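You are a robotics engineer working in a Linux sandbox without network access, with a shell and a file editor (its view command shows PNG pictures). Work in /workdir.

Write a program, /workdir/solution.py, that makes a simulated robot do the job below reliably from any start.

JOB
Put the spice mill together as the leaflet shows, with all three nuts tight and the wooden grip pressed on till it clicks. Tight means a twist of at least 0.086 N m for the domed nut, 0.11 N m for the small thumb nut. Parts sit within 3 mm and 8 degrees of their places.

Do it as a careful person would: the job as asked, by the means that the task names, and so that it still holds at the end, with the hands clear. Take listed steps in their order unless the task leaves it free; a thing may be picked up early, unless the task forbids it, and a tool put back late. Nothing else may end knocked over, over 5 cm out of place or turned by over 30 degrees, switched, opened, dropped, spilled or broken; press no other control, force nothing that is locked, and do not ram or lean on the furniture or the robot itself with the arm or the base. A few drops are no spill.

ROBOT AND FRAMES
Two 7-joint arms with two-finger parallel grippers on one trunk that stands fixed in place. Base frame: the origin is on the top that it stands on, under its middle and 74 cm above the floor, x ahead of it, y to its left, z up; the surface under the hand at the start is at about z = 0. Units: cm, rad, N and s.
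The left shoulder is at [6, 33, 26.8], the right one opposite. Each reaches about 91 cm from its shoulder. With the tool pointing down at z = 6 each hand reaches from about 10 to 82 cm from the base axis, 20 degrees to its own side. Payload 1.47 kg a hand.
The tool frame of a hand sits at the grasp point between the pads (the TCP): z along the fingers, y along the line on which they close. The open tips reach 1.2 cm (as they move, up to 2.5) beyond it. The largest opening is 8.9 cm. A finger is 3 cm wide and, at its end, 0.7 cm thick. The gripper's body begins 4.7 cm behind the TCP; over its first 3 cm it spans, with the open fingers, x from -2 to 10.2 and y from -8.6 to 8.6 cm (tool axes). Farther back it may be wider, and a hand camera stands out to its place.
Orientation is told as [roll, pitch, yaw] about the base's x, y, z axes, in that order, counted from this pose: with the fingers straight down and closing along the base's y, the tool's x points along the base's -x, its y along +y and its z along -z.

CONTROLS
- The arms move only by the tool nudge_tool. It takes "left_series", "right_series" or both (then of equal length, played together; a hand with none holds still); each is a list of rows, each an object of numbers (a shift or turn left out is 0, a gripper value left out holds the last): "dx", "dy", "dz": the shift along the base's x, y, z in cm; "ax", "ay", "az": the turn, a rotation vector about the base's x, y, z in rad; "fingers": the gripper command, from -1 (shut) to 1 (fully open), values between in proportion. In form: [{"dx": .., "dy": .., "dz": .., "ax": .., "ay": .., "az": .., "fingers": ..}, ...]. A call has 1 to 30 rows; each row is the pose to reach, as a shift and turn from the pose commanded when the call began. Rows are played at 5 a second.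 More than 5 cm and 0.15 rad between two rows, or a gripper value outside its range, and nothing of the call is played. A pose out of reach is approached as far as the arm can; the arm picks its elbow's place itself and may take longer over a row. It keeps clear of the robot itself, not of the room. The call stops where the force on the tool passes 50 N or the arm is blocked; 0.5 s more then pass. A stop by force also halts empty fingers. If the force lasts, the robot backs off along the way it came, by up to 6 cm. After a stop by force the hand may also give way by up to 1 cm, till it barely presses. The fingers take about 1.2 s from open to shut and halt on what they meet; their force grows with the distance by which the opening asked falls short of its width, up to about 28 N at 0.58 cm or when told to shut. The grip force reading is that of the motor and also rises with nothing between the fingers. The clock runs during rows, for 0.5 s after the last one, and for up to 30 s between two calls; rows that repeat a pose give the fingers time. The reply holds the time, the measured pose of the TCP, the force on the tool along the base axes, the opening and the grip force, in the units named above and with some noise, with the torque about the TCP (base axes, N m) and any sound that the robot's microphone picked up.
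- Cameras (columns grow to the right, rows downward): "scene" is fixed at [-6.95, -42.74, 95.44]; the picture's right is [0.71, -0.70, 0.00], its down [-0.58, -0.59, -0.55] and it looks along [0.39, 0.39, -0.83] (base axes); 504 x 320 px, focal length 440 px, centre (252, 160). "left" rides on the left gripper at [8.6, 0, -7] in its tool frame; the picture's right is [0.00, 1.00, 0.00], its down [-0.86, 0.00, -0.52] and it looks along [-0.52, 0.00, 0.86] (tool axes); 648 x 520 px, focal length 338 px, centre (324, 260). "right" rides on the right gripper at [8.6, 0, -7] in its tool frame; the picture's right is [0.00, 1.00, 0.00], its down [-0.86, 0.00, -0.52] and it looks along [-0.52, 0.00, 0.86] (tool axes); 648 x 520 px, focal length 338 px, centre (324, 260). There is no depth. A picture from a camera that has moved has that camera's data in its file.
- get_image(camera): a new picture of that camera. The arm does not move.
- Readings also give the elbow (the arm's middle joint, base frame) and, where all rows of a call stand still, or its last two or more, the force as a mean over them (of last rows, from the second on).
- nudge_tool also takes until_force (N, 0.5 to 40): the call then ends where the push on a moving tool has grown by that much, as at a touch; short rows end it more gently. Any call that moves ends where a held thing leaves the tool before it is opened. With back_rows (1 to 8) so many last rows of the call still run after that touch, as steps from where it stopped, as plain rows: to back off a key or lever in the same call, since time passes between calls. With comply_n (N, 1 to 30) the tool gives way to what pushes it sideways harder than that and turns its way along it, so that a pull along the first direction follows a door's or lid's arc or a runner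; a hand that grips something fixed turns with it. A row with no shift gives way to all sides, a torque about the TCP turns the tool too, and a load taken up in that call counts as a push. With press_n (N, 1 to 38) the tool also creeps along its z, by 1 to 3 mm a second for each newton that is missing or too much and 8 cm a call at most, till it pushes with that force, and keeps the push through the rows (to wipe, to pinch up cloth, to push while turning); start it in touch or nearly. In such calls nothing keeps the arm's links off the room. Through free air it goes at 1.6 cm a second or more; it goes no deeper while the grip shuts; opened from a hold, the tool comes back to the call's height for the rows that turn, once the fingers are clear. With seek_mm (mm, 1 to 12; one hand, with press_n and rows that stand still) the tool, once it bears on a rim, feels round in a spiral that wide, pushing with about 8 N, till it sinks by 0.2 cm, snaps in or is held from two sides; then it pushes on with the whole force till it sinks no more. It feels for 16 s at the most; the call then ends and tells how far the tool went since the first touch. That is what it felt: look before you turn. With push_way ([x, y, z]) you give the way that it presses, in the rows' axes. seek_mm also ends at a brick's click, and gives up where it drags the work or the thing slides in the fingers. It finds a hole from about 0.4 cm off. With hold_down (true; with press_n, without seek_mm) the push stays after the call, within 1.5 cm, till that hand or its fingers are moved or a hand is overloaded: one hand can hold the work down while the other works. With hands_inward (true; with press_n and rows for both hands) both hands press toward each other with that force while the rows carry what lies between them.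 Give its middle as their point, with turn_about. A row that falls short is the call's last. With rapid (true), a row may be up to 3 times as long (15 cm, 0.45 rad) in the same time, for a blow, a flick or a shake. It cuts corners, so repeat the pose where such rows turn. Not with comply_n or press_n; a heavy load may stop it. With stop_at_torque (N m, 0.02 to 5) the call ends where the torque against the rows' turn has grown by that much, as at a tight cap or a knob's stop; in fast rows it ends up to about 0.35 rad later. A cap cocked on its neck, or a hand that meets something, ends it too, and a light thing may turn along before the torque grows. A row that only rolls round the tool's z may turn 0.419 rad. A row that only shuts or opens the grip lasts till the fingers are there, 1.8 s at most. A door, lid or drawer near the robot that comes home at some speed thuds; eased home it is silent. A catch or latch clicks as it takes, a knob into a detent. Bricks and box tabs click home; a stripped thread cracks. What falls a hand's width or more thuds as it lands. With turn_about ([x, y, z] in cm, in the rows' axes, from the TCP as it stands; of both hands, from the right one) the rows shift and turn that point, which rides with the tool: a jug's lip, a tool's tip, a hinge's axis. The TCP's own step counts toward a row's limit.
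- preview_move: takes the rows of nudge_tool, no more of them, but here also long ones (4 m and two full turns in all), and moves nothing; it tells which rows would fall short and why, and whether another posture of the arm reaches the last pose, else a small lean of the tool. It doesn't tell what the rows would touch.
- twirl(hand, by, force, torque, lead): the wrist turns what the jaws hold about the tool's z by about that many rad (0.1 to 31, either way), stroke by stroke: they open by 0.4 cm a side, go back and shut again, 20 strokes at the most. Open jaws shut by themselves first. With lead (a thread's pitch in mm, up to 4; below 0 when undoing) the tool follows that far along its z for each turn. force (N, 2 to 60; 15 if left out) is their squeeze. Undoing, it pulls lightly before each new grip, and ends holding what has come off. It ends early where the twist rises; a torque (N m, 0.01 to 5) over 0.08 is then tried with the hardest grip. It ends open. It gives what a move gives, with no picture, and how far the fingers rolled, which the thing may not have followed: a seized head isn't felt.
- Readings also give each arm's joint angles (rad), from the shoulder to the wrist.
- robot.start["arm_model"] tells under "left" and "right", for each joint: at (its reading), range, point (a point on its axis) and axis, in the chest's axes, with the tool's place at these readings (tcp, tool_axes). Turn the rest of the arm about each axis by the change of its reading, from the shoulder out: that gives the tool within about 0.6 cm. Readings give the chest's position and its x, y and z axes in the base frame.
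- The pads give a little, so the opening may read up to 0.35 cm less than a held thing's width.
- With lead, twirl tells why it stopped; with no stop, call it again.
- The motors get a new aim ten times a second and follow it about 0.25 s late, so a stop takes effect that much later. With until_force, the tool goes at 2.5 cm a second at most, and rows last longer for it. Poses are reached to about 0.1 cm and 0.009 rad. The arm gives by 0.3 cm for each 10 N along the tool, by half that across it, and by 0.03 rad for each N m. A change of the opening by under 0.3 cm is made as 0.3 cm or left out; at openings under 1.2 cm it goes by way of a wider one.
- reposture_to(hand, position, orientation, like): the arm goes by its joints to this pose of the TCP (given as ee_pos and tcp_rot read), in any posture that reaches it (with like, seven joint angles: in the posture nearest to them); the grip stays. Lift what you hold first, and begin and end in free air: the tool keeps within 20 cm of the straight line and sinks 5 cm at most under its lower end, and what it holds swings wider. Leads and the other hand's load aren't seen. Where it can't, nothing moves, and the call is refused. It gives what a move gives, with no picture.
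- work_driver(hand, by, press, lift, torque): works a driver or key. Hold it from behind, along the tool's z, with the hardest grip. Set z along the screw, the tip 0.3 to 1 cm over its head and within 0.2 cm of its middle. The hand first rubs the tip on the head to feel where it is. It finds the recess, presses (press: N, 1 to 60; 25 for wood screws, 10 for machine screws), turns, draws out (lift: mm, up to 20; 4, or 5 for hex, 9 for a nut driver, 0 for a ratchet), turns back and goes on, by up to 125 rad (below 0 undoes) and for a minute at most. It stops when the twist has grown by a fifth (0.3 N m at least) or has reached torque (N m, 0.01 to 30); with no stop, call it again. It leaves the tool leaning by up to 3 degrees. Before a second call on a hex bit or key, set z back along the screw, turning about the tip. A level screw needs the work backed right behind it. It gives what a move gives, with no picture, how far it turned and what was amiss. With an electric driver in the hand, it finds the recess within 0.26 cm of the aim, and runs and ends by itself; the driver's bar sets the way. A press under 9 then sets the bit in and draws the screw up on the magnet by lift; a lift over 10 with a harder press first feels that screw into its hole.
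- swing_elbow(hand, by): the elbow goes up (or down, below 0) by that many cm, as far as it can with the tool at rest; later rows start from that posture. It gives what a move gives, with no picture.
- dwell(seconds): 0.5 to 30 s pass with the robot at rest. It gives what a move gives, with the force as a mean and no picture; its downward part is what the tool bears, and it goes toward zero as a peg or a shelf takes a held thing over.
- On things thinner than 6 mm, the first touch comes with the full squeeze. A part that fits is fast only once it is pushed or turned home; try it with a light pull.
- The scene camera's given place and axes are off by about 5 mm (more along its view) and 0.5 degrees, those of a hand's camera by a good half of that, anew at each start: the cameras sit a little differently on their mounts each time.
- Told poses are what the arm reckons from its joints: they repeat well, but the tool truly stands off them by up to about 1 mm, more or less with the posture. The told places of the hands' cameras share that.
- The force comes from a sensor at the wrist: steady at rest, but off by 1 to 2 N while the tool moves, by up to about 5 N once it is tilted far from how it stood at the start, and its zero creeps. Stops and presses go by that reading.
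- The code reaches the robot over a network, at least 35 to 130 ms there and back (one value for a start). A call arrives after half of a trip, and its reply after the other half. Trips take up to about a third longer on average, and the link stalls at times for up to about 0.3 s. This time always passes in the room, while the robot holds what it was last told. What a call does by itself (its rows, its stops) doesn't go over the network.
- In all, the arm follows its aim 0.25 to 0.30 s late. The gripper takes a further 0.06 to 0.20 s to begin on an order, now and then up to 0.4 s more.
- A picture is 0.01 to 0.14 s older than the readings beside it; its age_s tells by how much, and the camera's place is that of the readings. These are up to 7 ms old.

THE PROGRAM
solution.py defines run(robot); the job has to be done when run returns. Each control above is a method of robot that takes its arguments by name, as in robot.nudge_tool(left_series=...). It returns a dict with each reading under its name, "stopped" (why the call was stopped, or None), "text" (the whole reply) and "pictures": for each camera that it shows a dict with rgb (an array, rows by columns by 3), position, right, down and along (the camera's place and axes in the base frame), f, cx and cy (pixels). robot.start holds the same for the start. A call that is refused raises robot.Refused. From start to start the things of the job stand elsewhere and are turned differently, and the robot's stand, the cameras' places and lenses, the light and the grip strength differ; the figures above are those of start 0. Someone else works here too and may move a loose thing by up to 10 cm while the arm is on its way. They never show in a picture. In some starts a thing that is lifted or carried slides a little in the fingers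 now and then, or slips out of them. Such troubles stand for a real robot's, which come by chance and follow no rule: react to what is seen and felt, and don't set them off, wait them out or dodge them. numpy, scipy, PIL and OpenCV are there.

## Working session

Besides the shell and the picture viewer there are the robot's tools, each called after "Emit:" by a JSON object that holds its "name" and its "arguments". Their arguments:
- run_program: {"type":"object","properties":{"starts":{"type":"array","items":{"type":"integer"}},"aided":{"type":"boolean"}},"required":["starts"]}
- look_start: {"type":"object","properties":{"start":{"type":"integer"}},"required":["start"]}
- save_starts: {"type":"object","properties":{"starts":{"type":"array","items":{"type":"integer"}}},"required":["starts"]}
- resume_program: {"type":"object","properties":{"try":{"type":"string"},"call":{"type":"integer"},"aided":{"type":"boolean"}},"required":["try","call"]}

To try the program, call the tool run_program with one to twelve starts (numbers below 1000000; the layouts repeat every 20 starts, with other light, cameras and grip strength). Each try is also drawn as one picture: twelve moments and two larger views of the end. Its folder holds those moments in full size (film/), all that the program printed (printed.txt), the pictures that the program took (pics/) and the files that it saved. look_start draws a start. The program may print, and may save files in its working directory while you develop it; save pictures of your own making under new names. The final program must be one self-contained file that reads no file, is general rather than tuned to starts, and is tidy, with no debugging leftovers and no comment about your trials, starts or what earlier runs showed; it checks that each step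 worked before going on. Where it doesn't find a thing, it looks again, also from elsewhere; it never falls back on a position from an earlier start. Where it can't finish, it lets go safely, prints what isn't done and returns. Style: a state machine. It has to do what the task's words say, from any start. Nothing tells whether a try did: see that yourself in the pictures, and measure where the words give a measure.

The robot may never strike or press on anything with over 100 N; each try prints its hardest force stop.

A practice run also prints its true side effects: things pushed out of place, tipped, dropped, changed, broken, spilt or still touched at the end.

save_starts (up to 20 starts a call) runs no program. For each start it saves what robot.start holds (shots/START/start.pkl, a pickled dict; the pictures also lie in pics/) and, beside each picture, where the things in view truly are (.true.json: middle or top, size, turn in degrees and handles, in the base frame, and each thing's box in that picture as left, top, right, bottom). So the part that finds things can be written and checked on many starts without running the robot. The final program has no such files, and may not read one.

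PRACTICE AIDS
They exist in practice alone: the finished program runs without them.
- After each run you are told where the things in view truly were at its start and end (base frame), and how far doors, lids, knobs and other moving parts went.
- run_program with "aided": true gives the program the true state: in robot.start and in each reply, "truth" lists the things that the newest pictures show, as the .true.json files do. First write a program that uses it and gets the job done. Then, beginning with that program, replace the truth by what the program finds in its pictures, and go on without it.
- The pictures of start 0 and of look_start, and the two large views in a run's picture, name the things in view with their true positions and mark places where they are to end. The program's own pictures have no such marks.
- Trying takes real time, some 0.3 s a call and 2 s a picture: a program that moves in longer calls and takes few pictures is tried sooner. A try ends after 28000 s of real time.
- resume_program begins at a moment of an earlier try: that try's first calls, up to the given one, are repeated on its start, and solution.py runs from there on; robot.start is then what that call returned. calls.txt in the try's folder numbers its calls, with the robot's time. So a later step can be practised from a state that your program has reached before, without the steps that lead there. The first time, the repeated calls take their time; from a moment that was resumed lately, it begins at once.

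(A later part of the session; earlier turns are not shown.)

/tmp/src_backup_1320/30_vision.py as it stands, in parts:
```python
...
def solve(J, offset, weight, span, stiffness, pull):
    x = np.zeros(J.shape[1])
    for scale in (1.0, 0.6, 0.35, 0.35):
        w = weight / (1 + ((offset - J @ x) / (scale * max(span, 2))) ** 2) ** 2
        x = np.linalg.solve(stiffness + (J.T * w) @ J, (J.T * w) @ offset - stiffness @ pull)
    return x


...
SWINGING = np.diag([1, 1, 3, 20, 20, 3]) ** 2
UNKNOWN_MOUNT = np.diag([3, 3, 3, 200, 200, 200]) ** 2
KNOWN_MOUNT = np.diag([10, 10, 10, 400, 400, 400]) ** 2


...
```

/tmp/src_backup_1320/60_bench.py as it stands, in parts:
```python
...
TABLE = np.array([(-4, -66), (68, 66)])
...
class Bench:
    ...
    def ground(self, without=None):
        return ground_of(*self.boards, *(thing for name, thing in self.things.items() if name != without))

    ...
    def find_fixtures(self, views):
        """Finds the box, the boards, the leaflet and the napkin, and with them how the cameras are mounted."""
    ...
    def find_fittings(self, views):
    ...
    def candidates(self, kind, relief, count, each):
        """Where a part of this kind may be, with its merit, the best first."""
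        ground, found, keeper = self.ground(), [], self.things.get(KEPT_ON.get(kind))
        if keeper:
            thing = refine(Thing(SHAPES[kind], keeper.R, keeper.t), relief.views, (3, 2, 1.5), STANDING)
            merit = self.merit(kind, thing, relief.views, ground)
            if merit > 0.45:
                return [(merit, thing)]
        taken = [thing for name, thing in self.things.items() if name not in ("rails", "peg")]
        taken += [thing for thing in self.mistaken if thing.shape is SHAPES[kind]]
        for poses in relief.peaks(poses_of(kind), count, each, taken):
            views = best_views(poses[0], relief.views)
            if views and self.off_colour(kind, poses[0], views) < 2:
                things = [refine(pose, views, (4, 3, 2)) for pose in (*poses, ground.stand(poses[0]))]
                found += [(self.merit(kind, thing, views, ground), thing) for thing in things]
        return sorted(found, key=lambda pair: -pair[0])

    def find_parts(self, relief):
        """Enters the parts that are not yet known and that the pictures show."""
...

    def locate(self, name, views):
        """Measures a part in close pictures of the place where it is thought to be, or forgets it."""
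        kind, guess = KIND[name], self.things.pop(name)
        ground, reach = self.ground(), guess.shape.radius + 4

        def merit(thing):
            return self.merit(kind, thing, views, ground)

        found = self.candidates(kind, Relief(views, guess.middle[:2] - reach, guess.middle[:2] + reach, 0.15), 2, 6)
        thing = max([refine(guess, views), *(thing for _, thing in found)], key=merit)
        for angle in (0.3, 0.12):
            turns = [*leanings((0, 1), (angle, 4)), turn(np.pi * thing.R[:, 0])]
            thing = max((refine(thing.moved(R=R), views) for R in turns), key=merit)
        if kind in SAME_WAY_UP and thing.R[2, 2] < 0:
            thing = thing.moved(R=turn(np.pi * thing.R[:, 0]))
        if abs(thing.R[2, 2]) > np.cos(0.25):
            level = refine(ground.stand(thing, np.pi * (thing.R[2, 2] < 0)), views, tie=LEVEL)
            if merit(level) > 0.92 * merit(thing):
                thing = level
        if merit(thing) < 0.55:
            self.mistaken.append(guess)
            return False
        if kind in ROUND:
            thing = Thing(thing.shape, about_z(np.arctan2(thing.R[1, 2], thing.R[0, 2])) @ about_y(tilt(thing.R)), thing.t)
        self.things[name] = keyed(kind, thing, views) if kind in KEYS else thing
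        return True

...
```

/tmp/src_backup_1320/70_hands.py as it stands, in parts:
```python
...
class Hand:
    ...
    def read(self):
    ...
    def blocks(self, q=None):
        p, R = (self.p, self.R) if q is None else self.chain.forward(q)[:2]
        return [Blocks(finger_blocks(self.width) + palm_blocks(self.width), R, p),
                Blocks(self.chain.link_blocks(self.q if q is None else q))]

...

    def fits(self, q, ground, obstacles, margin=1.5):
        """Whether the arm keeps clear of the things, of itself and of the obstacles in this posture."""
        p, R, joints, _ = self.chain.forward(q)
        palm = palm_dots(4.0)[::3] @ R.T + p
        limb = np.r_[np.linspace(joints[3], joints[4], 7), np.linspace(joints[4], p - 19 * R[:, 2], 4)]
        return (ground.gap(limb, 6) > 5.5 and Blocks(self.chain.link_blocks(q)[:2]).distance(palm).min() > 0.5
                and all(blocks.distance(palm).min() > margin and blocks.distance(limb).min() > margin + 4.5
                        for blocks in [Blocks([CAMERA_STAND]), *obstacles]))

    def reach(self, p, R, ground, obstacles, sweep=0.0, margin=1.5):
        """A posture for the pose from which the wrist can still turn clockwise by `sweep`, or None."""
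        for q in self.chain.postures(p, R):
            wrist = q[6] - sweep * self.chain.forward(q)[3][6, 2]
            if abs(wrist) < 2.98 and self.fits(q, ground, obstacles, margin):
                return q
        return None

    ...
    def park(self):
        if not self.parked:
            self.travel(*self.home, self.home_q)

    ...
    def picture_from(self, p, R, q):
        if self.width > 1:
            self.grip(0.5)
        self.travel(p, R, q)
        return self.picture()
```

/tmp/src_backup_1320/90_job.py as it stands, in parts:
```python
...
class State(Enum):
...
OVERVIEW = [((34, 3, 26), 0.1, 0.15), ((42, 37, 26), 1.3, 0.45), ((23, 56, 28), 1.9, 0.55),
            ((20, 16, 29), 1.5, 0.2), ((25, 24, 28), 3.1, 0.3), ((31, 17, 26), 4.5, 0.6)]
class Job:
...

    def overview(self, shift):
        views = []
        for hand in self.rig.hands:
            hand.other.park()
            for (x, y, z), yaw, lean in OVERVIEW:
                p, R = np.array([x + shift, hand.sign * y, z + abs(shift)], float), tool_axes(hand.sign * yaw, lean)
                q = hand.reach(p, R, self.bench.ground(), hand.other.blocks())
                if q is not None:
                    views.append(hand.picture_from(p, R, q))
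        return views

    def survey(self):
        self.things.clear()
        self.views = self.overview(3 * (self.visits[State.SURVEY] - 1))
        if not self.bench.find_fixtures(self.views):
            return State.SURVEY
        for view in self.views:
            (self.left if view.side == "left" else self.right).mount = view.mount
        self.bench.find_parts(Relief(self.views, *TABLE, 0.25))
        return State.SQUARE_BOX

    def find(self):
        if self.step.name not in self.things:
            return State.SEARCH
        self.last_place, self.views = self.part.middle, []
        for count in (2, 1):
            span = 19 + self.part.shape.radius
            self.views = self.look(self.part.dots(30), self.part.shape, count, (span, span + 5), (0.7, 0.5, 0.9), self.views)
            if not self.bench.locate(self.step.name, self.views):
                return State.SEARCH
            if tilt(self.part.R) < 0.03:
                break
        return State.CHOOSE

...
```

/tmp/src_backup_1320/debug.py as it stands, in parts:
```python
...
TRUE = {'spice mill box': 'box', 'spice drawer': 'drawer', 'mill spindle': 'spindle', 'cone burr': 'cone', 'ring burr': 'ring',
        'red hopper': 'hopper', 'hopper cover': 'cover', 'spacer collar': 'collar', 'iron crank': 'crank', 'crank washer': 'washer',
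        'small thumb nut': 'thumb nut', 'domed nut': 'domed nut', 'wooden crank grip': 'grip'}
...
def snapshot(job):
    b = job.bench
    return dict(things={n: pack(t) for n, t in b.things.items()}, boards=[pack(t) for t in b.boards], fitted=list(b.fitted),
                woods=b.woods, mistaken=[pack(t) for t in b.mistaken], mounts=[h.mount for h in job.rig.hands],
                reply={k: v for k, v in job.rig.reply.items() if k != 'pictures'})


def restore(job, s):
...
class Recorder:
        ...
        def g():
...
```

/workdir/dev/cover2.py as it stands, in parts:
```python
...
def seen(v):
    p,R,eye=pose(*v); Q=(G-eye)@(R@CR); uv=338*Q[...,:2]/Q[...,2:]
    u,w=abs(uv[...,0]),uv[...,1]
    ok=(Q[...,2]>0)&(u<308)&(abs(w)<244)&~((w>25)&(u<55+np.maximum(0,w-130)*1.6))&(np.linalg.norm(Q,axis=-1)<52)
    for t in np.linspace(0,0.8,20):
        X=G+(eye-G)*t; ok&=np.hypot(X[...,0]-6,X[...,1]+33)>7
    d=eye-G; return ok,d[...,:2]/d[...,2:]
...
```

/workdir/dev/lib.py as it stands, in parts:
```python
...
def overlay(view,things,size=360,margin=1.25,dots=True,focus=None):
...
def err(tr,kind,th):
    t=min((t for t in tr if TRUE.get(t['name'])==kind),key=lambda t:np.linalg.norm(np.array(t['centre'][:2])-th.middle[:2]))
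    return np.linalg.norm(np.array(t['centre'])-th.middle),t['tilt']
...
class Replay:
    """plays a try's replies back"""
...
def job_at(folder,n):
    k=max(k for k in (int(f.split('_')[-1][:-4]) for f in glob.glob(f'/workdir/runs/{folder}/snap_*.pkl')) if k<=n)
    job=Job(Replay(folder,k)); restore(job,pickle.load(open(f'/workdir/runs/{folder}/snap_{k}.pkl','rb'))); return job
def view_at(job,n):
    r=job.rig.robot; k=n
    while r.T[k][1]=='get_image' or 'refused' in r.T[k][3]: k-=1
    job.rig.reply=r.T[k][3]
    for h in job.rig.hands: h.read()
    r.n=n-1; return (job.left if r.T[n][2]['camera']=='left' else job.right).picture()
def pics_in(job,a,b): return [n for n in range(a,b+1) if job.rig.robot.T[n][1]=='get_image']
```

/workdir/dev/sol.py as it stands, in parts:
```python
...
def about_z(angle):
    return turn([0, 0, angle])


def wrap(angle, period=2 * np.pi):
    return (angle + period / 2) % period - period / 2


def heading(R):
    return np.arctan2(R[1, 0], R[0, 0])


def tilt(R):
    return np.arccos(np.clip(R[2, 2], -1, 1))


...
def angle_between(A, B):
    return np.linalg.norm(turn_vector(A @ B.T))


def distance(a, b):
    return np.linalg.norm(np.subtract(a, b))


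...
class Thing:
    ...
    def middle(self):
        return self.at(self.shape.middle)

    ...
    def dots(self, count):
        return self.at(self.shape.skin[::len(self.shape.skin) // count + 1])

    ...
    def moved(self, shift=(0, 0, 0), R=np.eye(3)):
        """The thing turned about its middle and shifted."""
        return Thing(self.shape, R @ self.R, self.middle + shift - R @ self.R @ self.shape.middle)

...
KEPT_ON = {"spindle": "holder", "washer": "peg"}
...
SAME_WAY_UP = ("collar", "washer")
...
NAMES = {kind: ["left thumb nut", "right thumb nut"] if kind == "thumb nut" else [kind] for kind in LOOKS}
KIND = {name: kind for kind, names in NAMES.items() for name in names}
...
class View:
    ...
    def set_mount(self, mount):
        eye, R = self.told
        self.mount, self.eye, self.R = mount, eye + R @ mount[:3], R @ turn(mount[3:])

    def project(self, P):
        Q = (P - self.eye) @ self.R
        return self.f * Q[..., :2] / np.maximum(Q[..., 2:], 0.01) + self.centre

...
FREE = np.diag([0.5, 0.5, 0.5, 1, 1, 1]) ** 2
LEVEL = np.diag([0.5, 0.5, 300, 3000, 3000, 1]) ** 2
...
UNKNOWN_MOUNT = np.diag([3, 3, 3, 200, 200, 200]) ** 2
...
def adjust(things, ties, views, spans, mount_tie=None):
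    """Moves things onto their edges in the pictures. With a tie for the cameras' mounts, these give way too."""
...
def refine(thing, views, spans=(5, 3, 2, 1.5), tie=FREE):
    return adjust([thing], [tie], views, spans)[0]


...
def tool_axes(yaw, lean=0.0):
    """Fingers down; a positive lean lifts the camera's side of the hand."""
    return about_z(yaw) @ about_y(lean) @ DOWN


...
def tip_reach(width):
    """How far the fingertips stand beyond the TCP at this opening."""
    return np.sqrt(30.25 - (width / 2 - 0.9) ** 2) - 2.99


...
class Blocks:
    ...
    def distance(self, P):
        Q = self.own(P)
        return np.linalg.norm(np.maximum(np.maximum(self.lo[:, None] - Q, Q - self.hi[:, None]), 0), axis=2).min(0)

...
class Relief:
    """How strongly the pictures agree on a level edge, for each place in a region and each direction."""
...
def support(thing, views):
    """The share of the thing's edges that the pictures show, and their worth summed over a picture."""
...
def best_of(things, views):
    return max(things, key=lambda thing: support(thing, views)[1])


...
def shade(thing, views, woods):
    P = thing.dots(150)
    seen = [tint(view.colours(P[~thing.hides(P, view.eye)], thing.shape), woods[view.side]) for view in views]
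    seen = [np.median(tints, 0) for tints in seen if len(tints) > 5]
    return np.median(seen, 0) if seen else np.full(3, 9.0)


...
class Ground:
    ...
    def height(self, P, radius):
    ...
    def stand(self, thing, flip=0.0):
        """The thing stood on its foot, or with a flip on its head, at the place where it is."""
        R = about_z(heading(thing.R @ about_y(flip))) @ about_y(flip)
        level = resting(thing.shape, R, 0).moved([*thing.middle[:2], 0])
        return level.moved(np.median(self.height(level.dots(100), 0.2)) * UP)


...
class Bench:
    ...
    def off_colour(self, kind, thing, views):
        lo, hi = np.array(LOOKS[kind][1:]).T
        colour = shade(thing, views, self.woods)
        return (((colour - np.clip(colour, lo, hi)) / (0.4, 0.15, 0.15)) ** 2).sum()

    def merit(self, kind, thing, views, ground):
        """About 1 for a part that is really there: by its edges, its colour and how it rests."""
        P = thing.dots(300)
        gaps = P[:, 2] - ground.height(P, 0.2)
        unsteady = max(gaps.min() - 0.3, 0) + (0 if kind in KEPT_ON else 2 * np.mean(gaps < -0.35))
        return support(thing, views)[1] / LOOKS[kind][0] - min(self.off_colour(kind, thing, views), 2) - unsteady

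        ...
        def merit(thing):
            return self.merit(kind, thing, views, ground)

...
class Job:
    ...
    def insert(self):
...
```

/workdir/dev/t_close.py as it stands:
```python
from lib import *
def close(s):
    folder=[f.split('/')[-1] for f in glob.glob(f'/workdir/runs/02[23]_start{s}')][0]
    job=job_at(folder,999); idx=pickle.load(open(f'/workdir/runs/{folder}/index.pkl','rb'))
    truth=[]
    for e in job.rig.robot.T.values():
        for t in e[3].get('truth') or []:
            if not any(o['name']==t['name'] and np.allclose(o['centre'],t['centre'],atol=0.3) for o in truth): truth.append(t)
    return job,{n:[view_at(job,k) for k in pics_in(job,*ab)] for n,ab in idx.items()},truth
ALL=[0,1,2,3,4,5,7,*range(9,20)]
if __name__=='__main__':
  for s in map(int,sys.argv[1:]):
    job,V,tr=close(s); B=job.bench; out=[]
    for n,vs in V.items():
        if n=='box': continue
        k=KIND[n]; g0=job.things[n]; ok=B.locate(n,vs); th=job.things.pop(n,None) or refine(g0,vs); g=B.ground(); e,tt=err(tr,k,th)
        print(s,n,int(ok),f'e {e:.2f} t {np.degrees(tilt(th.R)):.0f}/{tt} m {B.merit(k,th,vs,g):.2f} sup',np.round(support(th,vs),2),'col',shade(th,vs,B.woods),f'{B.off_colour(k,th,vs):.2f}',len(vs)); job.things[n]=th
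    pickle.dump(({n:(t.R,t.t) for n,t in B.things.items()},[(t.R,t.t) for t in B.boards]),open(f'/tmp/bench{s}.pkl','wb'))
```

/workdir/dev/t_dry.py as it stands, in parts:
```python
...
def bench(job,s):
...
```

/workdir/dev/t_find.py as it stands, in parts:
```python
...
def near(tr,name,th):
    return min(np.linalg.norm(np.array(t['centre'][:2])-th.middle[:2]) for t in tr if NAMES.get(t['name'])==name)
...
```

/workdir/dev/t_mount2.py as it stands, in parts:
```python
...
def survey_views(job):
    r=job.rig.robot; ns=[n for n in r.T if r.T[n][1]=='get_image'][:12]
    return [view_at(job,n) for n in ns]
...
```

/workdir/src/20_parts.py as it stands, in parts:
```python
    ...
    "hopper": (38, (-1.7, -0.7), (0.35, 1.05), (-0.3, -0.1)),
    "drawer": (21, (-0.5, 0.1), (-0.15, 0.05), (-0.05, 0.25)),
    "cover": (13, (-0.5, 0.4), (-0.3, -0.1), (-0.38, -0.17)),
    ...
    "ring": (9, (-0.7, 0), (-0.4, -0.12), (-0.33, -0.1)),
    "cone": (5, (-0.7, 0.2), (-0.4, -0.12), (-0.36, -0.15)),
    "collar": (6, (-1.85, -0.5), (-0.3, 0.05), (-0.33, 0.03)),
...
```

View /workdir/m1.png

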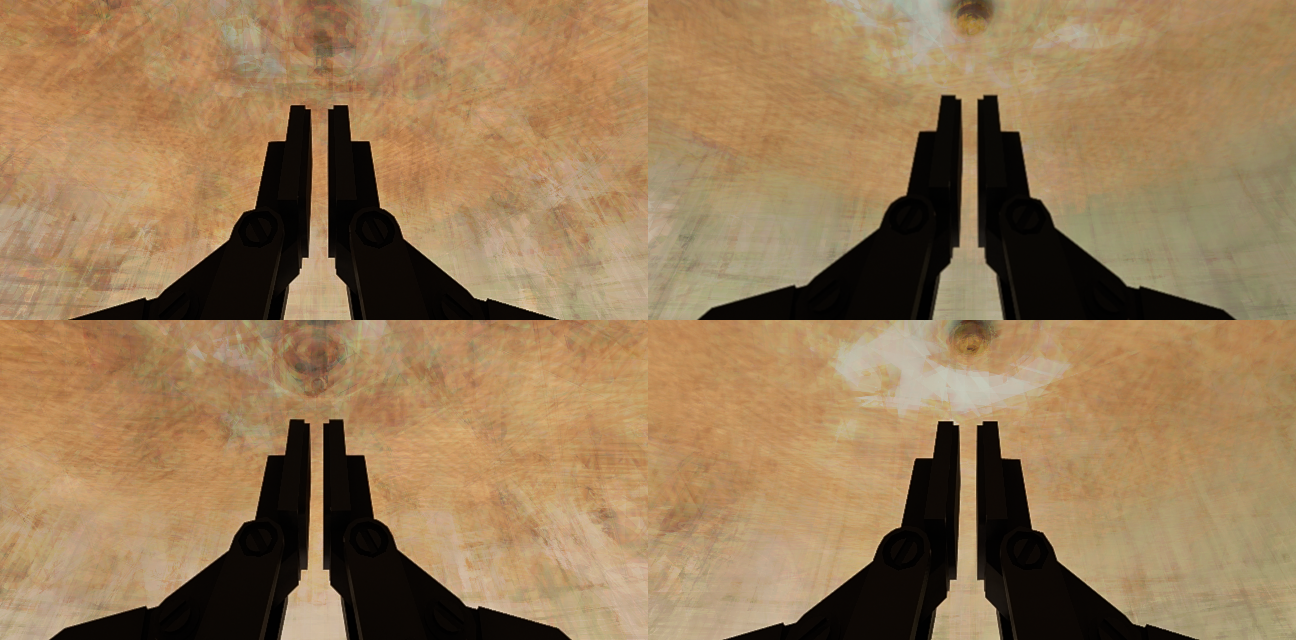

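```bash
cd /workdir && export OMP_NUM_THREADS=1 OPENBLAS_NUM_THREADS=1; cat > dev/t_tips.py <<'EOF'
from t_mount2 import *
def tips_seen(views):
    light=np.median([v.tone.mean(2) for v in views],0)[265:345,274:374]
    lo,hi=np.percentile(light,[5,70])
    dark=np.clip(((hi+lo)/2-light)/(hi-lo)*3+0.5,0,1)
    top=np.flatnonzero(dark.sum(1)>15)[0]
    rows=dark[top-4:top+6].sum(1); v=top+5.5-rows.sum()/rows[-1]
    cols=dark[top+5:top+25].sum(0); u=cols@np.arange(100)/cols.sum()
    return np.array([274+u,265+v])
if __name__=='__main__':
  out=[]
  for s in ALL:
    job,V,tr=close(s); B=job.bench; vs=survey_views(job)
    names=[n for n in KIND if n in B.things and support(B.things[n],vs)[0]>0.5 and KIND[n] not in KEPT_ON]
    things=[B.box,*B.boards,*(B.things[n] for n in names)]; ties=[LEVEL]*3+[FREE]*len(names)
    for k in range(3): things=adjust(things,ties,vs,(4,3,2,2,1.5,1.5),UNKNOWN_MOUNT)
    line=f'{s}'
    for h in job.rig.hands:
        own=[v for v in vs if v.side==h.side]; uv=tips_seen(own)
        v=view_at(job,[n for n in job.rig.robot.T if job.rig.robot.T[n][1]=='get_image'][0 if h.side=='left' else 11]); 
        P=h.p+h.R@[1.25,0,tip_reach(.5)]; v.set_mount(np.zeros(6)); a=v.project(P); v.set_mount(own[0].mount); b=v.project(P)
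        line+=f' | {uv} raw {uv-a} cal {uv-b}'; out.append(np.r_[uv-a,uv-b])
    print(line)
  print(np.mean(out,0),np.median(out,0),np.std(out,0))
EOF
python dev/t_tips.py
```

```text
0 | [320.35 300.64] raw [-5.14  1.13] cal [-1.7  -0.74] | [313.15 292.66] raw [-10.55  -6.89] cal [-0.97 -1.36]
1 | [320.71 300.25] raw [-6.32  1.34] cal [-4.63 -2.19] | [330.   306.42] raw [7.57 6.72] cal [-1.3   0.25]
2 | [320.65 296.32] raw [-1.27 -4.26] cal [ 1.03 -5.37] | [324.52 303.51] raw [1.99 2.87] cal [-0.85 -1.58]
3 | [315.5  300.46] raw [-10.18   2.5 ] cal [-4.04  0.32] | [318.84 302.12] raw [-4.51  3.15] cal [-2.42  2.93]
4 | [318.58 287.71] raw [ -6.66 -11.2 ] cal [-1.48 -0.29] | [324.29 299.82] raw [-0.18  0.32] cal [-1.34 -2.13]
5 | [330.82 303.  ] raw [4.86 2.2 ] cal [-2.04 -1.84] | [321.36 301.62] raw [-2.35  1.22] cal [-1.03 -3.44]
7 | [319.25 290.72] raw [ -5.72 -10.37] cal [-2.24 -3.12] | [322.89 299.77] raw [-1.58 -0.31] cal [-1.93 -1.52]
9 | [321.77 301.73] raw [-0.47  1.61] cal [ 1.19 -1.65] | [325.3  299.43] raw [ 1.47 -0.9 ] cal [ 1.89 -2.23]
10 | [322.41 303.94] raw [0.7  3.64] cal [ 1.56 -1.24] | [318.63 294.97] raw [-4.04 -4.72] cal [-0.88 -0.4 ]
11 | [326.82 298.51] raw [ 1.83 -1.76] cal [-0.39 -1.25] | [315.48 291.69] raw [-8.34 -8.98] cal [-0.51 -4.85]
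12 | [327.28 293.01] raw [ 1.29 -3.09] cal [-2.75  0.89] | [323.17 297.52] raw [-0.53 -1.86] cal [4.07 0.27]
13 | [324.99 301.81] raw [2.04 6.07] cal [0.02 2.34] | [329.4  297.46] raw [ 5.89 -1.11] cal [0.81 3.59]
14 | [326.38 294.54] raw [ 2.26 -1.41] cal [0.13 3.01] | [319.14 294.5 ] raw [-5.34 -4.48] cal [-0.41 -0.07]
15 | [326.94 302.03] raw [5.42 2.65] cal [ 2.95 -0.28] | [318.35 301.83] raw [-5.05  1.22] cal [ 0.15 -1.62]
16 | [316.67 300.53] raw [-8.29  1.46] cal [-2.87 -1.89] | [319.4 300. ] raw [-4.51  1.59] cal [ 0.76 -1.22]
17 | [325.51 298.27] raw [ 0.61 -1.62] cal [-2.89 -2.62] | [318.76 306.85] raw [-5.38  7.41] cal [-2.2   2.51]
18 | [317.92 301.13] raw [-2.91  2.51] cal [-0.72 -1.63] | [316.34 303.33] raw [-6.54  3.32] cal [0.53 0.5 ]
19 | [318.34 306.04] raw [-2.31  6.88] cal [5.01 1.88] | [320.28 296.31] raw [-2.93 -2.32] cal [ 1.25 -7.45]
[-2.09 -0.15 -0.51 -0.93] [-2.33  1.17 -0.79 -1.24] [4.48 4.45 2.05 2.32]
```

```bash
cd /workdir && export OMP_NUM_THREADS=1 OPENBLAS_NUM_THREADS=1; python - <<'EOF'
p='src/30_vision.py'; s=open(p).read()
s=s.replace('''UNKNOWN_MOUNT = np.diag([3, 3, 3, 200, 200, 200]) ** 2
KNOWN_MOUNT = np.diag([10, 10, 10, 400, 400, 400]) ** 2
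''','''
# How a camera's mount shifts its line of sight at the fingertips, where the line is well known.
AT_TIPS = np.array([[1, 0, 0, 0, 12, -1.4], [0, 1, -0.115, -12.2, 0, 0]])
UNKNOWN_MOUNT = np.diag([3, 3, 3, 200, 200, 200]) ** 2 + 300 ** 2 * AT_TIPS.T @ AT_TIPS
KNOWN_MOUNT = np.diag([30, 30, 30, 400, 400, 400]) ** 2 + 300 ** 2 * AT_TIPS.T @ AT_TIPS


def fingertips(views, near):
    """The pixel between the ends of the black, nearly shut fingers, in pictures by one camera."""
    u, v = near.astype(int) - (50, 35)
    light = np.median([view.tone[v:v + 80, u:u + 100].mean(2) for view in views], 0)
    black, bright = np.percentile(light, [5, 70])
    dark = np.clip(2 - 3 * (light - black) / (bright - black), 0, 1)
    top = np.clip((dark.sum(1) > 15).argmax(), 4, 55)
    rows, columns = dark[top - 4:top + 6].sum(1), dark[top + 5:top + 25].sum(0)
    return np.array([u + columns @ np.arange(100) / columns.sum(), v + top + 5.5 - rows.sum() / rows[-1]])
''')
open(p,'w').write(s)

p='src/70_hands.py'; s=open(p).read()
s=s.replace('''    def fits(self, q''','''    def sight_in(self, views):
        """Corrects the camera's mount by where its pictures, the last from this pose, show the fingertips."""
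        told = views[-1].project(self.p + self.R @ [1.29, 0, tip_reach(self.width)])
        miss = (told - fingertips(views, told)) * 12 / views[-1].f
        if np.linalg.norm(miss) < 1:
            self.mount = self.mount + np.linalg.solve(UNKNOWN_MOUNT, 300 ** 2 * miss @ AT_TIPS)
        for view in views:
            view.set_mount(self.mount)

    def fits(self, q''')
open(p,'w').write(s)

p='src/90_job.py'; s=open(p).read()
a=s.index('    def overview(self, shift):'); b=s.index('    def find(self):')
s=s[:a]+'''    def overview(self, shift):
        views = []
        for hand in self.rig.hands:
            hand.other.park()
            own = []
            for (x, y, z), yaw, lean in OVERVIEW:
                p, R = np.array([x + shift, hand.sign * y, z + abs(shift)], float), tool_axes(hand.sign * yaw, lean)
                q = hand.reach(p, R, self.bench.ground(), hand.other.blocks())
                if q is not None:
                    own.append(hand.picture_from(p, R, q))
            hand.sight_in(own)
            views += own
        return views

    def survey(self):
        self.things.clear()
        views = self.overview(3 * (self.visits[State.SURVEY] - 1))
        if not self.bench.find_fixtures(views):
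            return State.SURVEY
        self.bench.find_parts(Relief(views, *TABLE, 0.25))
        self.bench.measure_all(views)
        for view in views:
            (self.left if view.side == "left" else self.right).mount = view.mount
        return State.SQUARE_BOX

'''+s[b:]
open(p,'w').write(s)

p='src/60_bench.py'; s=open(p).read()
s=s.replace('''    def locate(self, name, views):''','''    def measure_all(self, views):
        """Measures the box, the boards and the cameras' mounts once more, now along with the parts that are well seen."""
        parts = [self.things[name] for name in KIND if name in self.things and support(self.things[name], views)[0] > 0.5]
        fixtures = [self.box, *self.boards]
        fitted = adjust(fixtures + parts, [LEVEL] * 3 + [FREE] * len(parts), views, (4, 3, 2, 2, 1.5, 1.5) * 3, UNKNOWN_MOUNT)
        self.things["box"], *self.boards = fitted[:3]
        self.find_fittings(views)

    def locate(self, name, views):''')
open(p,'w').write(s)
EOF
cat > dev/t_survey.py <<'EOF'
from lib import *
def folder_of(s): return [f.split('/')[-1] for f in glob.glob(f'/workdir/runs/02[23]_start{s}')][0]
def truth_of(r):
    truth=[]
    for e in r.T.values():
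        for t in e[3].get('truth') or []:
            if not any(o['name']==t['name'] and np.allclose(o['centre'],t['centre'],atol=0.3) for o in truth): truth.append(t)
    return truth
if __name__=='__main__':
  for s in map(int,sys.argv[1:]):
    r=Replay(folder_of(s),0); r.start=r.T[0][3]; job=Job(r); job.visits[State.SURVEY]=1; t0=time.time(); st=job.survey(); tr=truth_of(r); out=[]
    pickle.dump(snapshot(job),open(f'/tmp/survey{s}.pkl','wb'))
    for n,k in KIND.items():
        if n not in job.things: out.append(n+' MISSING'); continue
        e,tt=err(tr,k,job.things[n]); out+=[f'{n} ERR{e:.1f}']*bool(e>.7)
    print(s,st.name,round(time.time()-t0),'box',round(err(tr,'box',job.bench.box)[0],2),[(h.mount*[1,1,1,100,100,100]).round(2).tolist() for h in job.rig.hands],out,flush=True)
EOF
cat > dev/par.sh <<'EOF'
export OMP_NUM_THREADS=1 OPENBLAS_NUM_THREADS=1
cd /workdir; t=$1; shift
echo "$@" | tr ' ' '\n' | xargs -P2 -I{} sh -c "timeout 250 python dev/$t.py {} > /tmp/$t{}.txt 2>&1"
for s in "$@"; do cat /tmp/$t$s.txt; done
EOF
time bash dev/par.sh t_survey 0 1 2 3 4 5 7 9 10 11 12 13 14 15 16 17 18 19
```

```text
0 SQUARE_BOX 26 box 0.07 [[0.07, -0.15, -0.12, -0.22, 0.27, 0.28], [0.38, 0.27, 0.44, 0.09, -0.03, 0.24]] []
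1 SQUARE_BOX 27 box 0.25 [[0.16, -0.16, -0.1, 0.08, -0.49, -0.43], [-0.29, -0.27, 0.05, -0.05, 0.2, 0.04]] []
2 SQUARE_BOX 27 box 0.09 [[0.28, 0.1, -0.19, -0.03, -0.44, -0.33], [-0.15, -0.09, 0.04, 0.32, 0.66, 0.03]] []
3 SQUARE_BOX 27 box 0.04 [[0.13, -0.11, -0.29, 0.23, 0.58, -0.39], [0.18, -0.13, 0.16, -0.09, -0.25, -0.3]] []
4 SQUARE_BOX 24 box 0.11 [[0.08, 0.38, -0.14, 0.16, 0.22, -0.09], [0.05, -0.09, 0.19, -0.5, -0.37, 0.1]] []
5 SQUARE_BOX 25 box 0.08 [[-0.27, -0.38, -0.47, -0.56, 0.35, -0.06], [0.17, -0.06, 0.37, -0.16, -0.69, 0.32]] []
7 SQUARE_BOX 25 box 0.19 [[0.15, 0.16, 0.15, -0.44, 0.41, 0.3], [0.01, 0.04, -0.39, 0.83, 0.37, 0.09]] []
9 SQUARE_BOX 27 box 0.05 [[0.16, -0.07, 0.11, 0.17, 0.04, -0.17], [-0.12, -0.02, 0.06, -0.17, 0.63, 0.37]] []
10 SQUARE_BOX 27 box 0.13 [[0.08, -0.13, -0.56, 0.43, -0.01, -0.14], [0.21, 0.13, 0.05, -0.08, -0.43, 0.82]] []
11 SQUARE_BOX 28 box 0.06 [[-0.03, -0.02, 0.49, -0.08, -0.34, -0.31], [0.29, 0.34, 0.42, 0.06, -0.02, -0.36]] []
12 SQUARE_BOX 26 box 0.31 [[-0.3, 0.1, -0.21, -0.52, 0.52, -0.25], [0.02, 0.03, -0.2, 0.15, -0.02, 0.22]] []
13 SQUARE_BOX 25 box 0.12 [[-0.19, -0.05, 0.08, 0.09, 0.27, -0.11], [-0.26, -0.05, -0.14, -0.4, 0.43, -0.18]] []
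14 SQUARE_BOX 24 box 0.15 [[-0.2, 0.23, 0.06, 0.48, 0.11, -0.03], [0.18, 0.13, -0.36, 0.35, 0.13, 0.5]] []
15 SQUARE_BOX 24 box 0.07 [[-0.03, -0.05, 0.08, -0.12, -0.1, -0.38], [0.19, -0.11, -0.08, -0.23, -0.13, -0.46]] []
16 SQUARE_BOX 27 box 0.17 [[0.27, -0.21, -0.46, -0.2, -0.24, -0.04], [0.14, -0.1, -0.17, 0.05, 0.11, -0.16]] []
17 SQUARE_BOX 28 box 0.14 [[-0.08, -0.04, -0.06, -0.11, -0.54, 0.53], [0.21, -0.31, -0.03, -0.09, -0.11, 0.3]] []
18 SQUARE_BOX 24 box 0.14 [[0.23, 0.13, 0.74, 0.34, -0.05, 0.2], [0.23, -0.15, 0.16, -0.2, 0.0, -0.05]] ['collar MISSING']
19 SQUARE_BOX 25 box 0.09 [[0.22, -0.15, -0.17, 0.4, -0.37, -0.27], [0.14, -0.03, -0.12, -0.56, -0.37, -0.52]] []
real	3m59.396s
user	7m42.365s
sys	0m5.239s
```

```bash
cd /workdir && export OMP_NUM_THREADS=1 OPENBLAS_NUM_THREADS=1; cat > dev/t_close.py <<'EOF'
from t_survey import *
def close(s):
    folder=folder_of(s)
    job=job_at(folder,999); idx=pickle.load(open(f'/workdir/runs/{folder}/index.pkl','rb'))
    restore(job,pickle.load(open(f'/tmp/survey{s}.pkl','rb')))
    return job,{n:[view_at(job,k) for k in pics_in(job,*ab)] for n,ab in idx.items()},truth_of(job.rig.robot)
ALL=[0,1,2,3,4,5,7,*range(9,20)]
if __name__=='__main__':
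  for s in map(int,sys.argv[1:]):
    job,V,tr=close(s); B=job.bench; out=[]; es=[]; t0=time.time()
    for n,vs in V.items():
        if n=='box': continue
        k=KIND[n]
        if k=='thumb nut': n=min(NAMES[k],key=lambda m:distance(vs[0].project(job.things[m].middle),vs[0].centre))
        if n not in job.things or distance(vs[0].project(job.things[n].middle),vs[0].centre)>150: continue
        g0=job.things[n]; ok=B.locate(n,vs); th=job.things.pop(n,None) or refine(g0,vs); g=B.ground(); e,tt=err(tr,k,th); job.things[n]=th
        o=min((o for o in tr if TRUE.get(o['name'])==k),key=lambda o:distance(o['centre'],th.middle)); dy=abs(wrap(np.degrees(heading(th.R))-o['yaw']-90,{'drawer':360,'crank':360,'hopper':180,'ring':180,'spindle':90}.get(k,1e-6)))
        t=np.degrees(tilt(th.R)); dt=min(abs(t-tt),abs(180-t-tt) if k in SAME_WAY_UP else 999); es.append(e)
        if not ok or e>0.3 or dt>3 or dy>4: out.append(f"{n} {'' if ok else 'LOST'} e{e:.2f} t{t:.0f}/{tt} dy{dy:.0f}")
    print(s,round(time.time()-t0),'median',round(np.median(es),2),'; '.join(out))
    pickle.dump(({n:(t.R,t.t) for n,t in B.things.items()},[(t.R,t.t) for t in B.boards]),open(f'/tmp/bench{s}.pkl','wb'))
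EOF
time bash dev/par.sh t_close 0 1 2 3 4 5 7 9 10 11 12 13 14 15 16 17 18 19
```

```text
0 14 median 0.1 crank  e0.11 t0/0 dy90
1 13 median 0.14 cone LOST e0.25 t16/0 dy0; drawer  e1.75 t0/0 dy180; crank  e0.19 t9/9 dy90
2 14 median 0.08 crank  e0.07 t32/33 dy90
3 14 median 0.06 crank  e0.00 t0/0 dy90
4 13 median 0.09 crank  e0.02 t0/0 dy90; grip  e0.11 t54/57 dy0
5 13 median 0.12 crank  e0.13 t39/41 dy90
7 12 median 0.12 crank  e0.08 t0/0 dy90
9 12 median 0.12 crank  e0.15 t6/7 dy90; grip  e0.07 t99/90 dy0
10 12 median 0.14 crank  e0.14 t1/0 dy90
11 12 median 0.04 crank  e0.02 t9/9 dy90
12 11 median 0.1 spindle  e0.16 t1/0 dy7; crank  e0.08 t12/13 dy90
13 12 median 0.16 crank  e0.16 t0/0 dy90
14 12 median 0.15 ring LOST e0.15 t1/0 dy2; crank  e0.06 t0/0 dy91
15 11 median 0.11 drawer  e1.68 t0/0 dy180; crank  e0.12 t40/39 dy90
16 11 median 0.12 crank  e0.14 t16/18 dy90
17 12 median 0.11 crank  e0.03 t0/0 dy90
18 10 median 0.11 crank  e0.07 t0/0 dy90
19 11 median 0.18 crank  e0.11 t7/8 dy89; right thumb nut  e0.20 t4/0 dy0
real	2m0.550s
user	3m53.315s
sys	0m3.550s
```

```bash
cd /workdir && export OMP_NUM_THREADS=1 OPENBLAS_NUM_THREADS=1; cat > /tmp/a.py <<'EOF'
import sys; sys.path.insert(0,'/workdir/dev')
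from t_close import *
ims=[]
for s,n in ((1,'drawer'),(15,'drawer'),(1,'cone'),(14,'ring')):
    job,V,tr=close(s); B=job.bench; vs=V[n]; g0=job.things[n]; ok=B.locate(n,vs); th=job.things.pop(n,None) or refine(g0,vs); g=B.ground()
    print(s,n,ok,B.merit(n,th,vs,g),support(th,vs),shade(th,vs,B.woods),B.off_colour(n,th,vs))
    if n=='drawer':
        f=refine(th.moved(1.8*th.R[:,0],about_z(np.pi)),vs); print('  flipped',B.merit(n,f,vs,g),support(f,vs),err(tr,n,f))
    ims.append(np.hstack([overlay(v,th,300,1.5) for v in vs]))
cv2.imwrite('m1.png',np.vstack([np.hstack(ims[:2]),np.hstack(ims[2:])]))
EOF
python /tmp/a.py
```

```text
1 drawer True 0.9181742014480117 (np.float64(0.6390626366693265), np.float64(19.281658230408244)) [-0.4  -0.03  0.1 ] 0.0
  flipped 0.47416502591699705 (np.float64(0.7026591736464516), np.float64(21.784206809568154)) (np.float64(0.14210469067601164), 0)
15 drawer True 0.9502126609126871 (np.float64(0.649645541823338), np.float64(19.954465879166428)) [-0.38 -0.01  0.1 ] 0.0
  flipped 0.8664281794877793 (np.float64(0.7169282116260484), np.float64(22.530053218055752)) (np.float64(0.1359109814734791), 0)
1 cone False 0.3488557449102353 (np.float64(0.47500069374685916), np.float64(2.1129423190212226)) [-0.55 -0.22 -0.28] 0.0
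14 ring False 0.5089040809993034 (np.float64(0.4616566515424996), np.float64(4.580136728993731)) [-0.38 -0.32 -0.28] 0.0
```

View /workdir/m1.png

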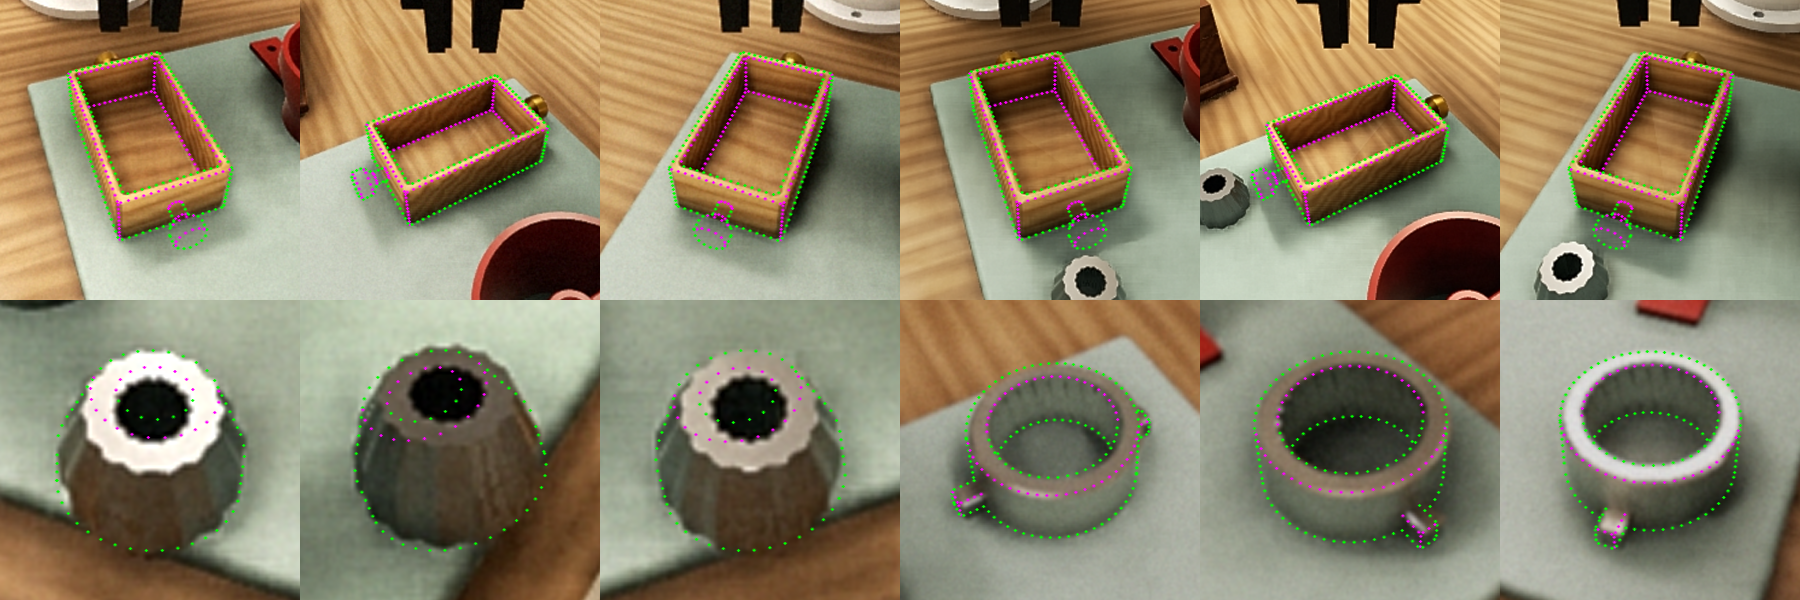

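```bash
cd /workdir && export OMP_NUM_THREADS=1 OPENBLAS_NUM_THREADS=1; cat > /tmp/a.py <<'EOF'
import sys; sys.path.insert(0,'/workdir/dev')
from t_close import *
def show(B,n,th,vs,g,tag):
    P=th.dots(300); gaps=P[:,2]-g.height(P,.2)
    print('  ',tag,round(B.merit(n,th,vs,g),2),np.round(support(th,vs),2),shade(th,vs,B.woods),round(B.off_colour(n,th,vs),2),'gap',gaps.min().round(2),np.mean(gaps<-.35).round(2),th.middle,np.degrees(tilt(th.R)).round())
ims=[]
for s,n in ((1,'drawer'),(15,'drawer'),(1,'cone'),(14,'ring')):
    job,V,tr=close(s); B=job.bench; vs=V[n]; g0=job.things[n]; ok=B.locate(n,vs); th=job.things.pop(n,None) or refine(g0,vs); g=B.ground()
    print(s,n,[o['centre'] for o in tr if TRUE.get(o['name'])==n]); show(B,n,th,vs,g,'got')
    if n=='drawer': show(B,n,refine(th.moved(1.8*th.R[:,0],about_z(np.pi)),vs),vs,g,'flip')
    else:
        f=refine(g.stand(th),vs,tie=LEVEL); show(B,n,f,vs,g,'level'); ims.append(np.hstack([overlay(v,f,300,1.5) for v in vs]))
        f=refine(f,vs); show(B,n,f,vs,g,'free')
cv2.imwrite('m1.png',np.vstack(ims))
EOF
python /tmp/a.py
```

```text
1 drawer [[25.6, 30.5, 2.4]]
   got 0.92 [ 0.64 19.28] [-0.4  -0.03  0.1 ] 0.0 gap 0.0 0.0 [27.34 30.37  2.4 ] 0.0
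   flip 0.47 [ 0.7  21.78] [-0.8   0.01  0.14] 0.56 gap -0.04 0.0 [25.55 30.37  2.44] 1.0
15 drawer [[25.6, 30.5, 2.4]]
   got 0.95 [ 0.65 19.95] [-0.38 -0.01  0.1 ] 0.0 gap 0.0 0.0 [27.28 30.51  2.4 ] 0.0
   flip 0.87 [ 0.72 22.53] [-0.68 -0.    0.15] 0.21 gap 0.06 0.0 [25.54 30.53  2.51] 1.0
1 cone [[45.3, 33.0, 1.8]]
   got 0.35 [0.48 2.11] [-0.55 -0.22 -0.28] 0.0 gap -0.5 0.04 [45.13 32.85  1.68] 16.0
   level 0.88 [0.65 4.42] [-0.68 -0.23 -0.26] 0.0 gap -0.0 0.0 [45.21 32.88  1.79] 0.0
   free 0.9 [0.65 4.49] [-0.66 -0.22 -0.26] 0.0 gap -0.02 0.0 [45.21 32.88  1.79] 1.0
14 ring [[41.5, 33.5, 1.8]]
   got 0.51 [0.46 4.58] [-0.38 -0.32 -0.28] 0.0 gap 0.04 0.0 [41.62 33.55  1.88] 1.0
   level 0.54 [0.47 4.82] [-0.41 -0.33 -0.28] 0.0 gap 0.0 0.0 [41.6  33.58  1.8 ] 0.0
   free 0.51 [0.46 4.55] [-0.38 -0.33 -0.28] 0.0 gap 0.04 0.0 [41.61 33.55  1.88] 1.0
```

```bash
cd /workdir && export OMP_NUM_THREADS=1 OPENBLAS_NUM_THREADS=1; python - <<'EOF'
p='src/20_parts.py'; s=open(p).read()
s=s.replace('"drawer": (21, (-0.5, 0.1),','"drawer": (21, (-0.95, 0.1),').replace('"cone": (5, (-0.7, 0.2),','"cone": (5, (-0.8, 0.2),')
open(p,'w').write(s)
p='src/60_bench.py'; s=open(p).read()
s=s.replace('''        if abs(thing.R[2, 2]) > np.cos(0.25):
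            level = refine(ground.stand(thing, np.pi * (thing.R[2, 2] < 0)), views, tie=LEVEL)
            if merit(level) > 0.92 * merit(thing):
                thing = level
        if merit(thing) < 0.55:
''','''        level = refine(ground.stand(thing, np.pi * (thing.R[2, 2] < 0)), views, tie=LEVEL)
        if merit(level) > merit(thing) - 0.08 * abs(merit(thing)) - 0.1 * (angle_between(level.R, thing.R) < 0.07):
            thing = level
        if merit(thing) < 0.3 or support(thing, views)[0] < 0.38:
''')
open(p,'w').write(s)
EOF
sed -i "s/-o\['yaw'\]-90,/-o['yaw']-90*(k!='crank'),/" dev/t_close.py
time bash dev/par.sh t_close 0 1 2 3 4 5 7 9 10 11 12 13 14 15 16 17 18 19
```

```text
0 13 median 0.1 
1 12 median 0.14 cone  e5.55 t79/0 dy0
2 12 median 0.08 
3 12 median 0.06 
4 12 median 0.09 grip  e0.11 t54/57 dy0
5 11 median 0.12 
7 11 median 0.12 
9 11 median 0.12 grip  e0.07 t99/90 dy0
10 11 median 0.14 
11 11 median 0.04 
12 10 median 0.1 spindle  e0.16 t1/0 dy7
13 12 median 0.13 
14 11 median 0.12 
15 11 median 0.11 
16 11 median 0.12 
17 12 median 0.11 
18 11 median 0.11 
19 12 median 0.16 right thumb nut  e0.20 t4/0 dy0
real	1m53.185s
user	3m38.307s
sys	0m2.863s
```

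```bash
cd /workdir && export OMP_NUM_THREADS=1 OPENBLAS_NUM_THREADS=1; python - <<'EOF'
p='src/60_bench.py'; s=open(p).read()
s=s.replace('''                things = [refine(pose, views, (4, 3, 2)) for pose in (*poses, ground.stand(poses[0]))]
''','''                things = [refine(pose, views, (4, 3, 2)) for pose in poses] + [refine(ground.stand(poses[0]), views, tie=LEVEL)]
''')
s=s.replace('''        thing = max([refine(guess, views), *(thing for _, thing in found)], key=merit)
''','''        thing = max([refine(guess, views), levelled(guess), *(thing for _, thing in found)], key=merit)
''')
s=s.replace('''        found = self.candidates(kind, Relief(views, guess''','''        def levelled(thing):
            return refine(ground.stand(thing, np.pi * (thing.R[2, 2] < 0)), views, (8, 5, 3, 2, 1.5), LEVEL)

        found = self.candidates(kind, Relief(views, guess''')
s=s.replace("level = refine(ground.stand(thing, np.pi * (thing.R[2, 2] < 0)), views, tie=LEVEL)\n        if merit(level)","level = levelled(thing)\n        if merit(level)")
open(p,'w').write(s)
EOF
cat > /tmp/a.py <<'EOF'
import sys; sys.path.insert(0,'/workdir/dev')
from t_close import *
job,V,tr=close(1); B=job.bench; vs=V['cone']; print(job.things['cone'].middle,tilt(job.things['cone'].R))
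g=job.things.pop('cone')
for m,t in B.candidates('cone',Relief(vs,g.middle[:2]-6,g.middle[:2]+6,.15),2,6): print(round(m,2),t.middle,np.degrees(tilt(t.R)).round(),np.round(support(t,vs),2),shade(t,vs,B.woods))
job.things['cone']=g; B.locate('cone',vs); t=job.things['cone']; print(t.middle,tilt(t.R))
EOF
python /tmp/a.py
```

```text
[45.06 32.76  1.98] 0.3078468471755393
0.32 [48.08 29.04  1.91] 66.0 [0.47 1.76] [-0.31 -0.09 -0.14]
0.23 [48.31 35.89  2.45] 84.0 [0.41 1.26] [-0.28 -0.12 -0.18]
0.14 [47.97 28.29  1.52] 86.0 [0.45 1.49] [-0.22 -0.12 -0.16]
0.02 [48.03 35.26  1.47] 86.0 [0.42 1.19] [-0.28 -0.12 -0.15]
-0.13 [48.64 28.81  2.18] 91.0 [0.32 0.21] [-0.11 -0.1  -0.12]
-0.22 [48.49 28.37  2.15] 89.0 [ 0.3  -0.04] [-0.03 -0.14 -0.2 ]
-0.38 [48.31 35.49  1.81] 103.0 [0.49 1.93] [-0.23 -0.02 -0.08]
-0.71 [48.25 28.87  1.34] 92.0 [0.34 0.35] [-0.2  -0.04 -0.06]
-0.8 [48.71 35.54  2.14] 90.0 [ 0.25 -0.51] [-0.16 -0.08 -0.05]
-0.81 [48.29 28.15  2.41] 67.0 [0.37 0.61] [-0.2  -0.01 -0.05]
-1.55 [48.   28.25  1.  ] 0.0 [ 0.21 -1.13] [-0.09 -0.01 -0.06]
-1.61 [48.01 34.67  1.77] 66.0 [0.5  1.97] [-0.44  0.04  0.01]
-1.76 [48.2  34.66  2.25] 67.0 [0.44 1.2 ] [-0.35  0.05  0.01]
-2.57 [48.13 35.16  1.17] 0.0 [ 0.21 -1.  ] [-0.25  0.04 -0.01]
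[45.22 32.87  1.83] 0.0263300207233082
```

```bash
cd /workdir && export OMP_NUM_THREADS=1 OPENBLAS_NUM_THREADS=1; python - <<'EOF'
p='src/60_bench.py'; s=open(p).read()
s=s.replace('''            return refine(ground.stand(thing, np.pi * (thing.R[2, 2] < 0)), views, (8, 5, 3, 2, 1.5), LEVEL)
''','''            stood = ground.stand(thing, np.pi * (thing.R[2, 2] < 0))
            return best_of([refine(stood, views, (span, 3, 2, 1.5), LEVEL) for span in (3, 5, 8)], views)
''')
s=s.replace("+ reach, 0.15), 2, 6)","+ reach, 0.15), 3, 5)")
open(p,'w').write(s)
EOF
python /tmp/a.py | tail -1
```

```text
[45.2  32.88  1.79] 3.2347534623980694e-06
```

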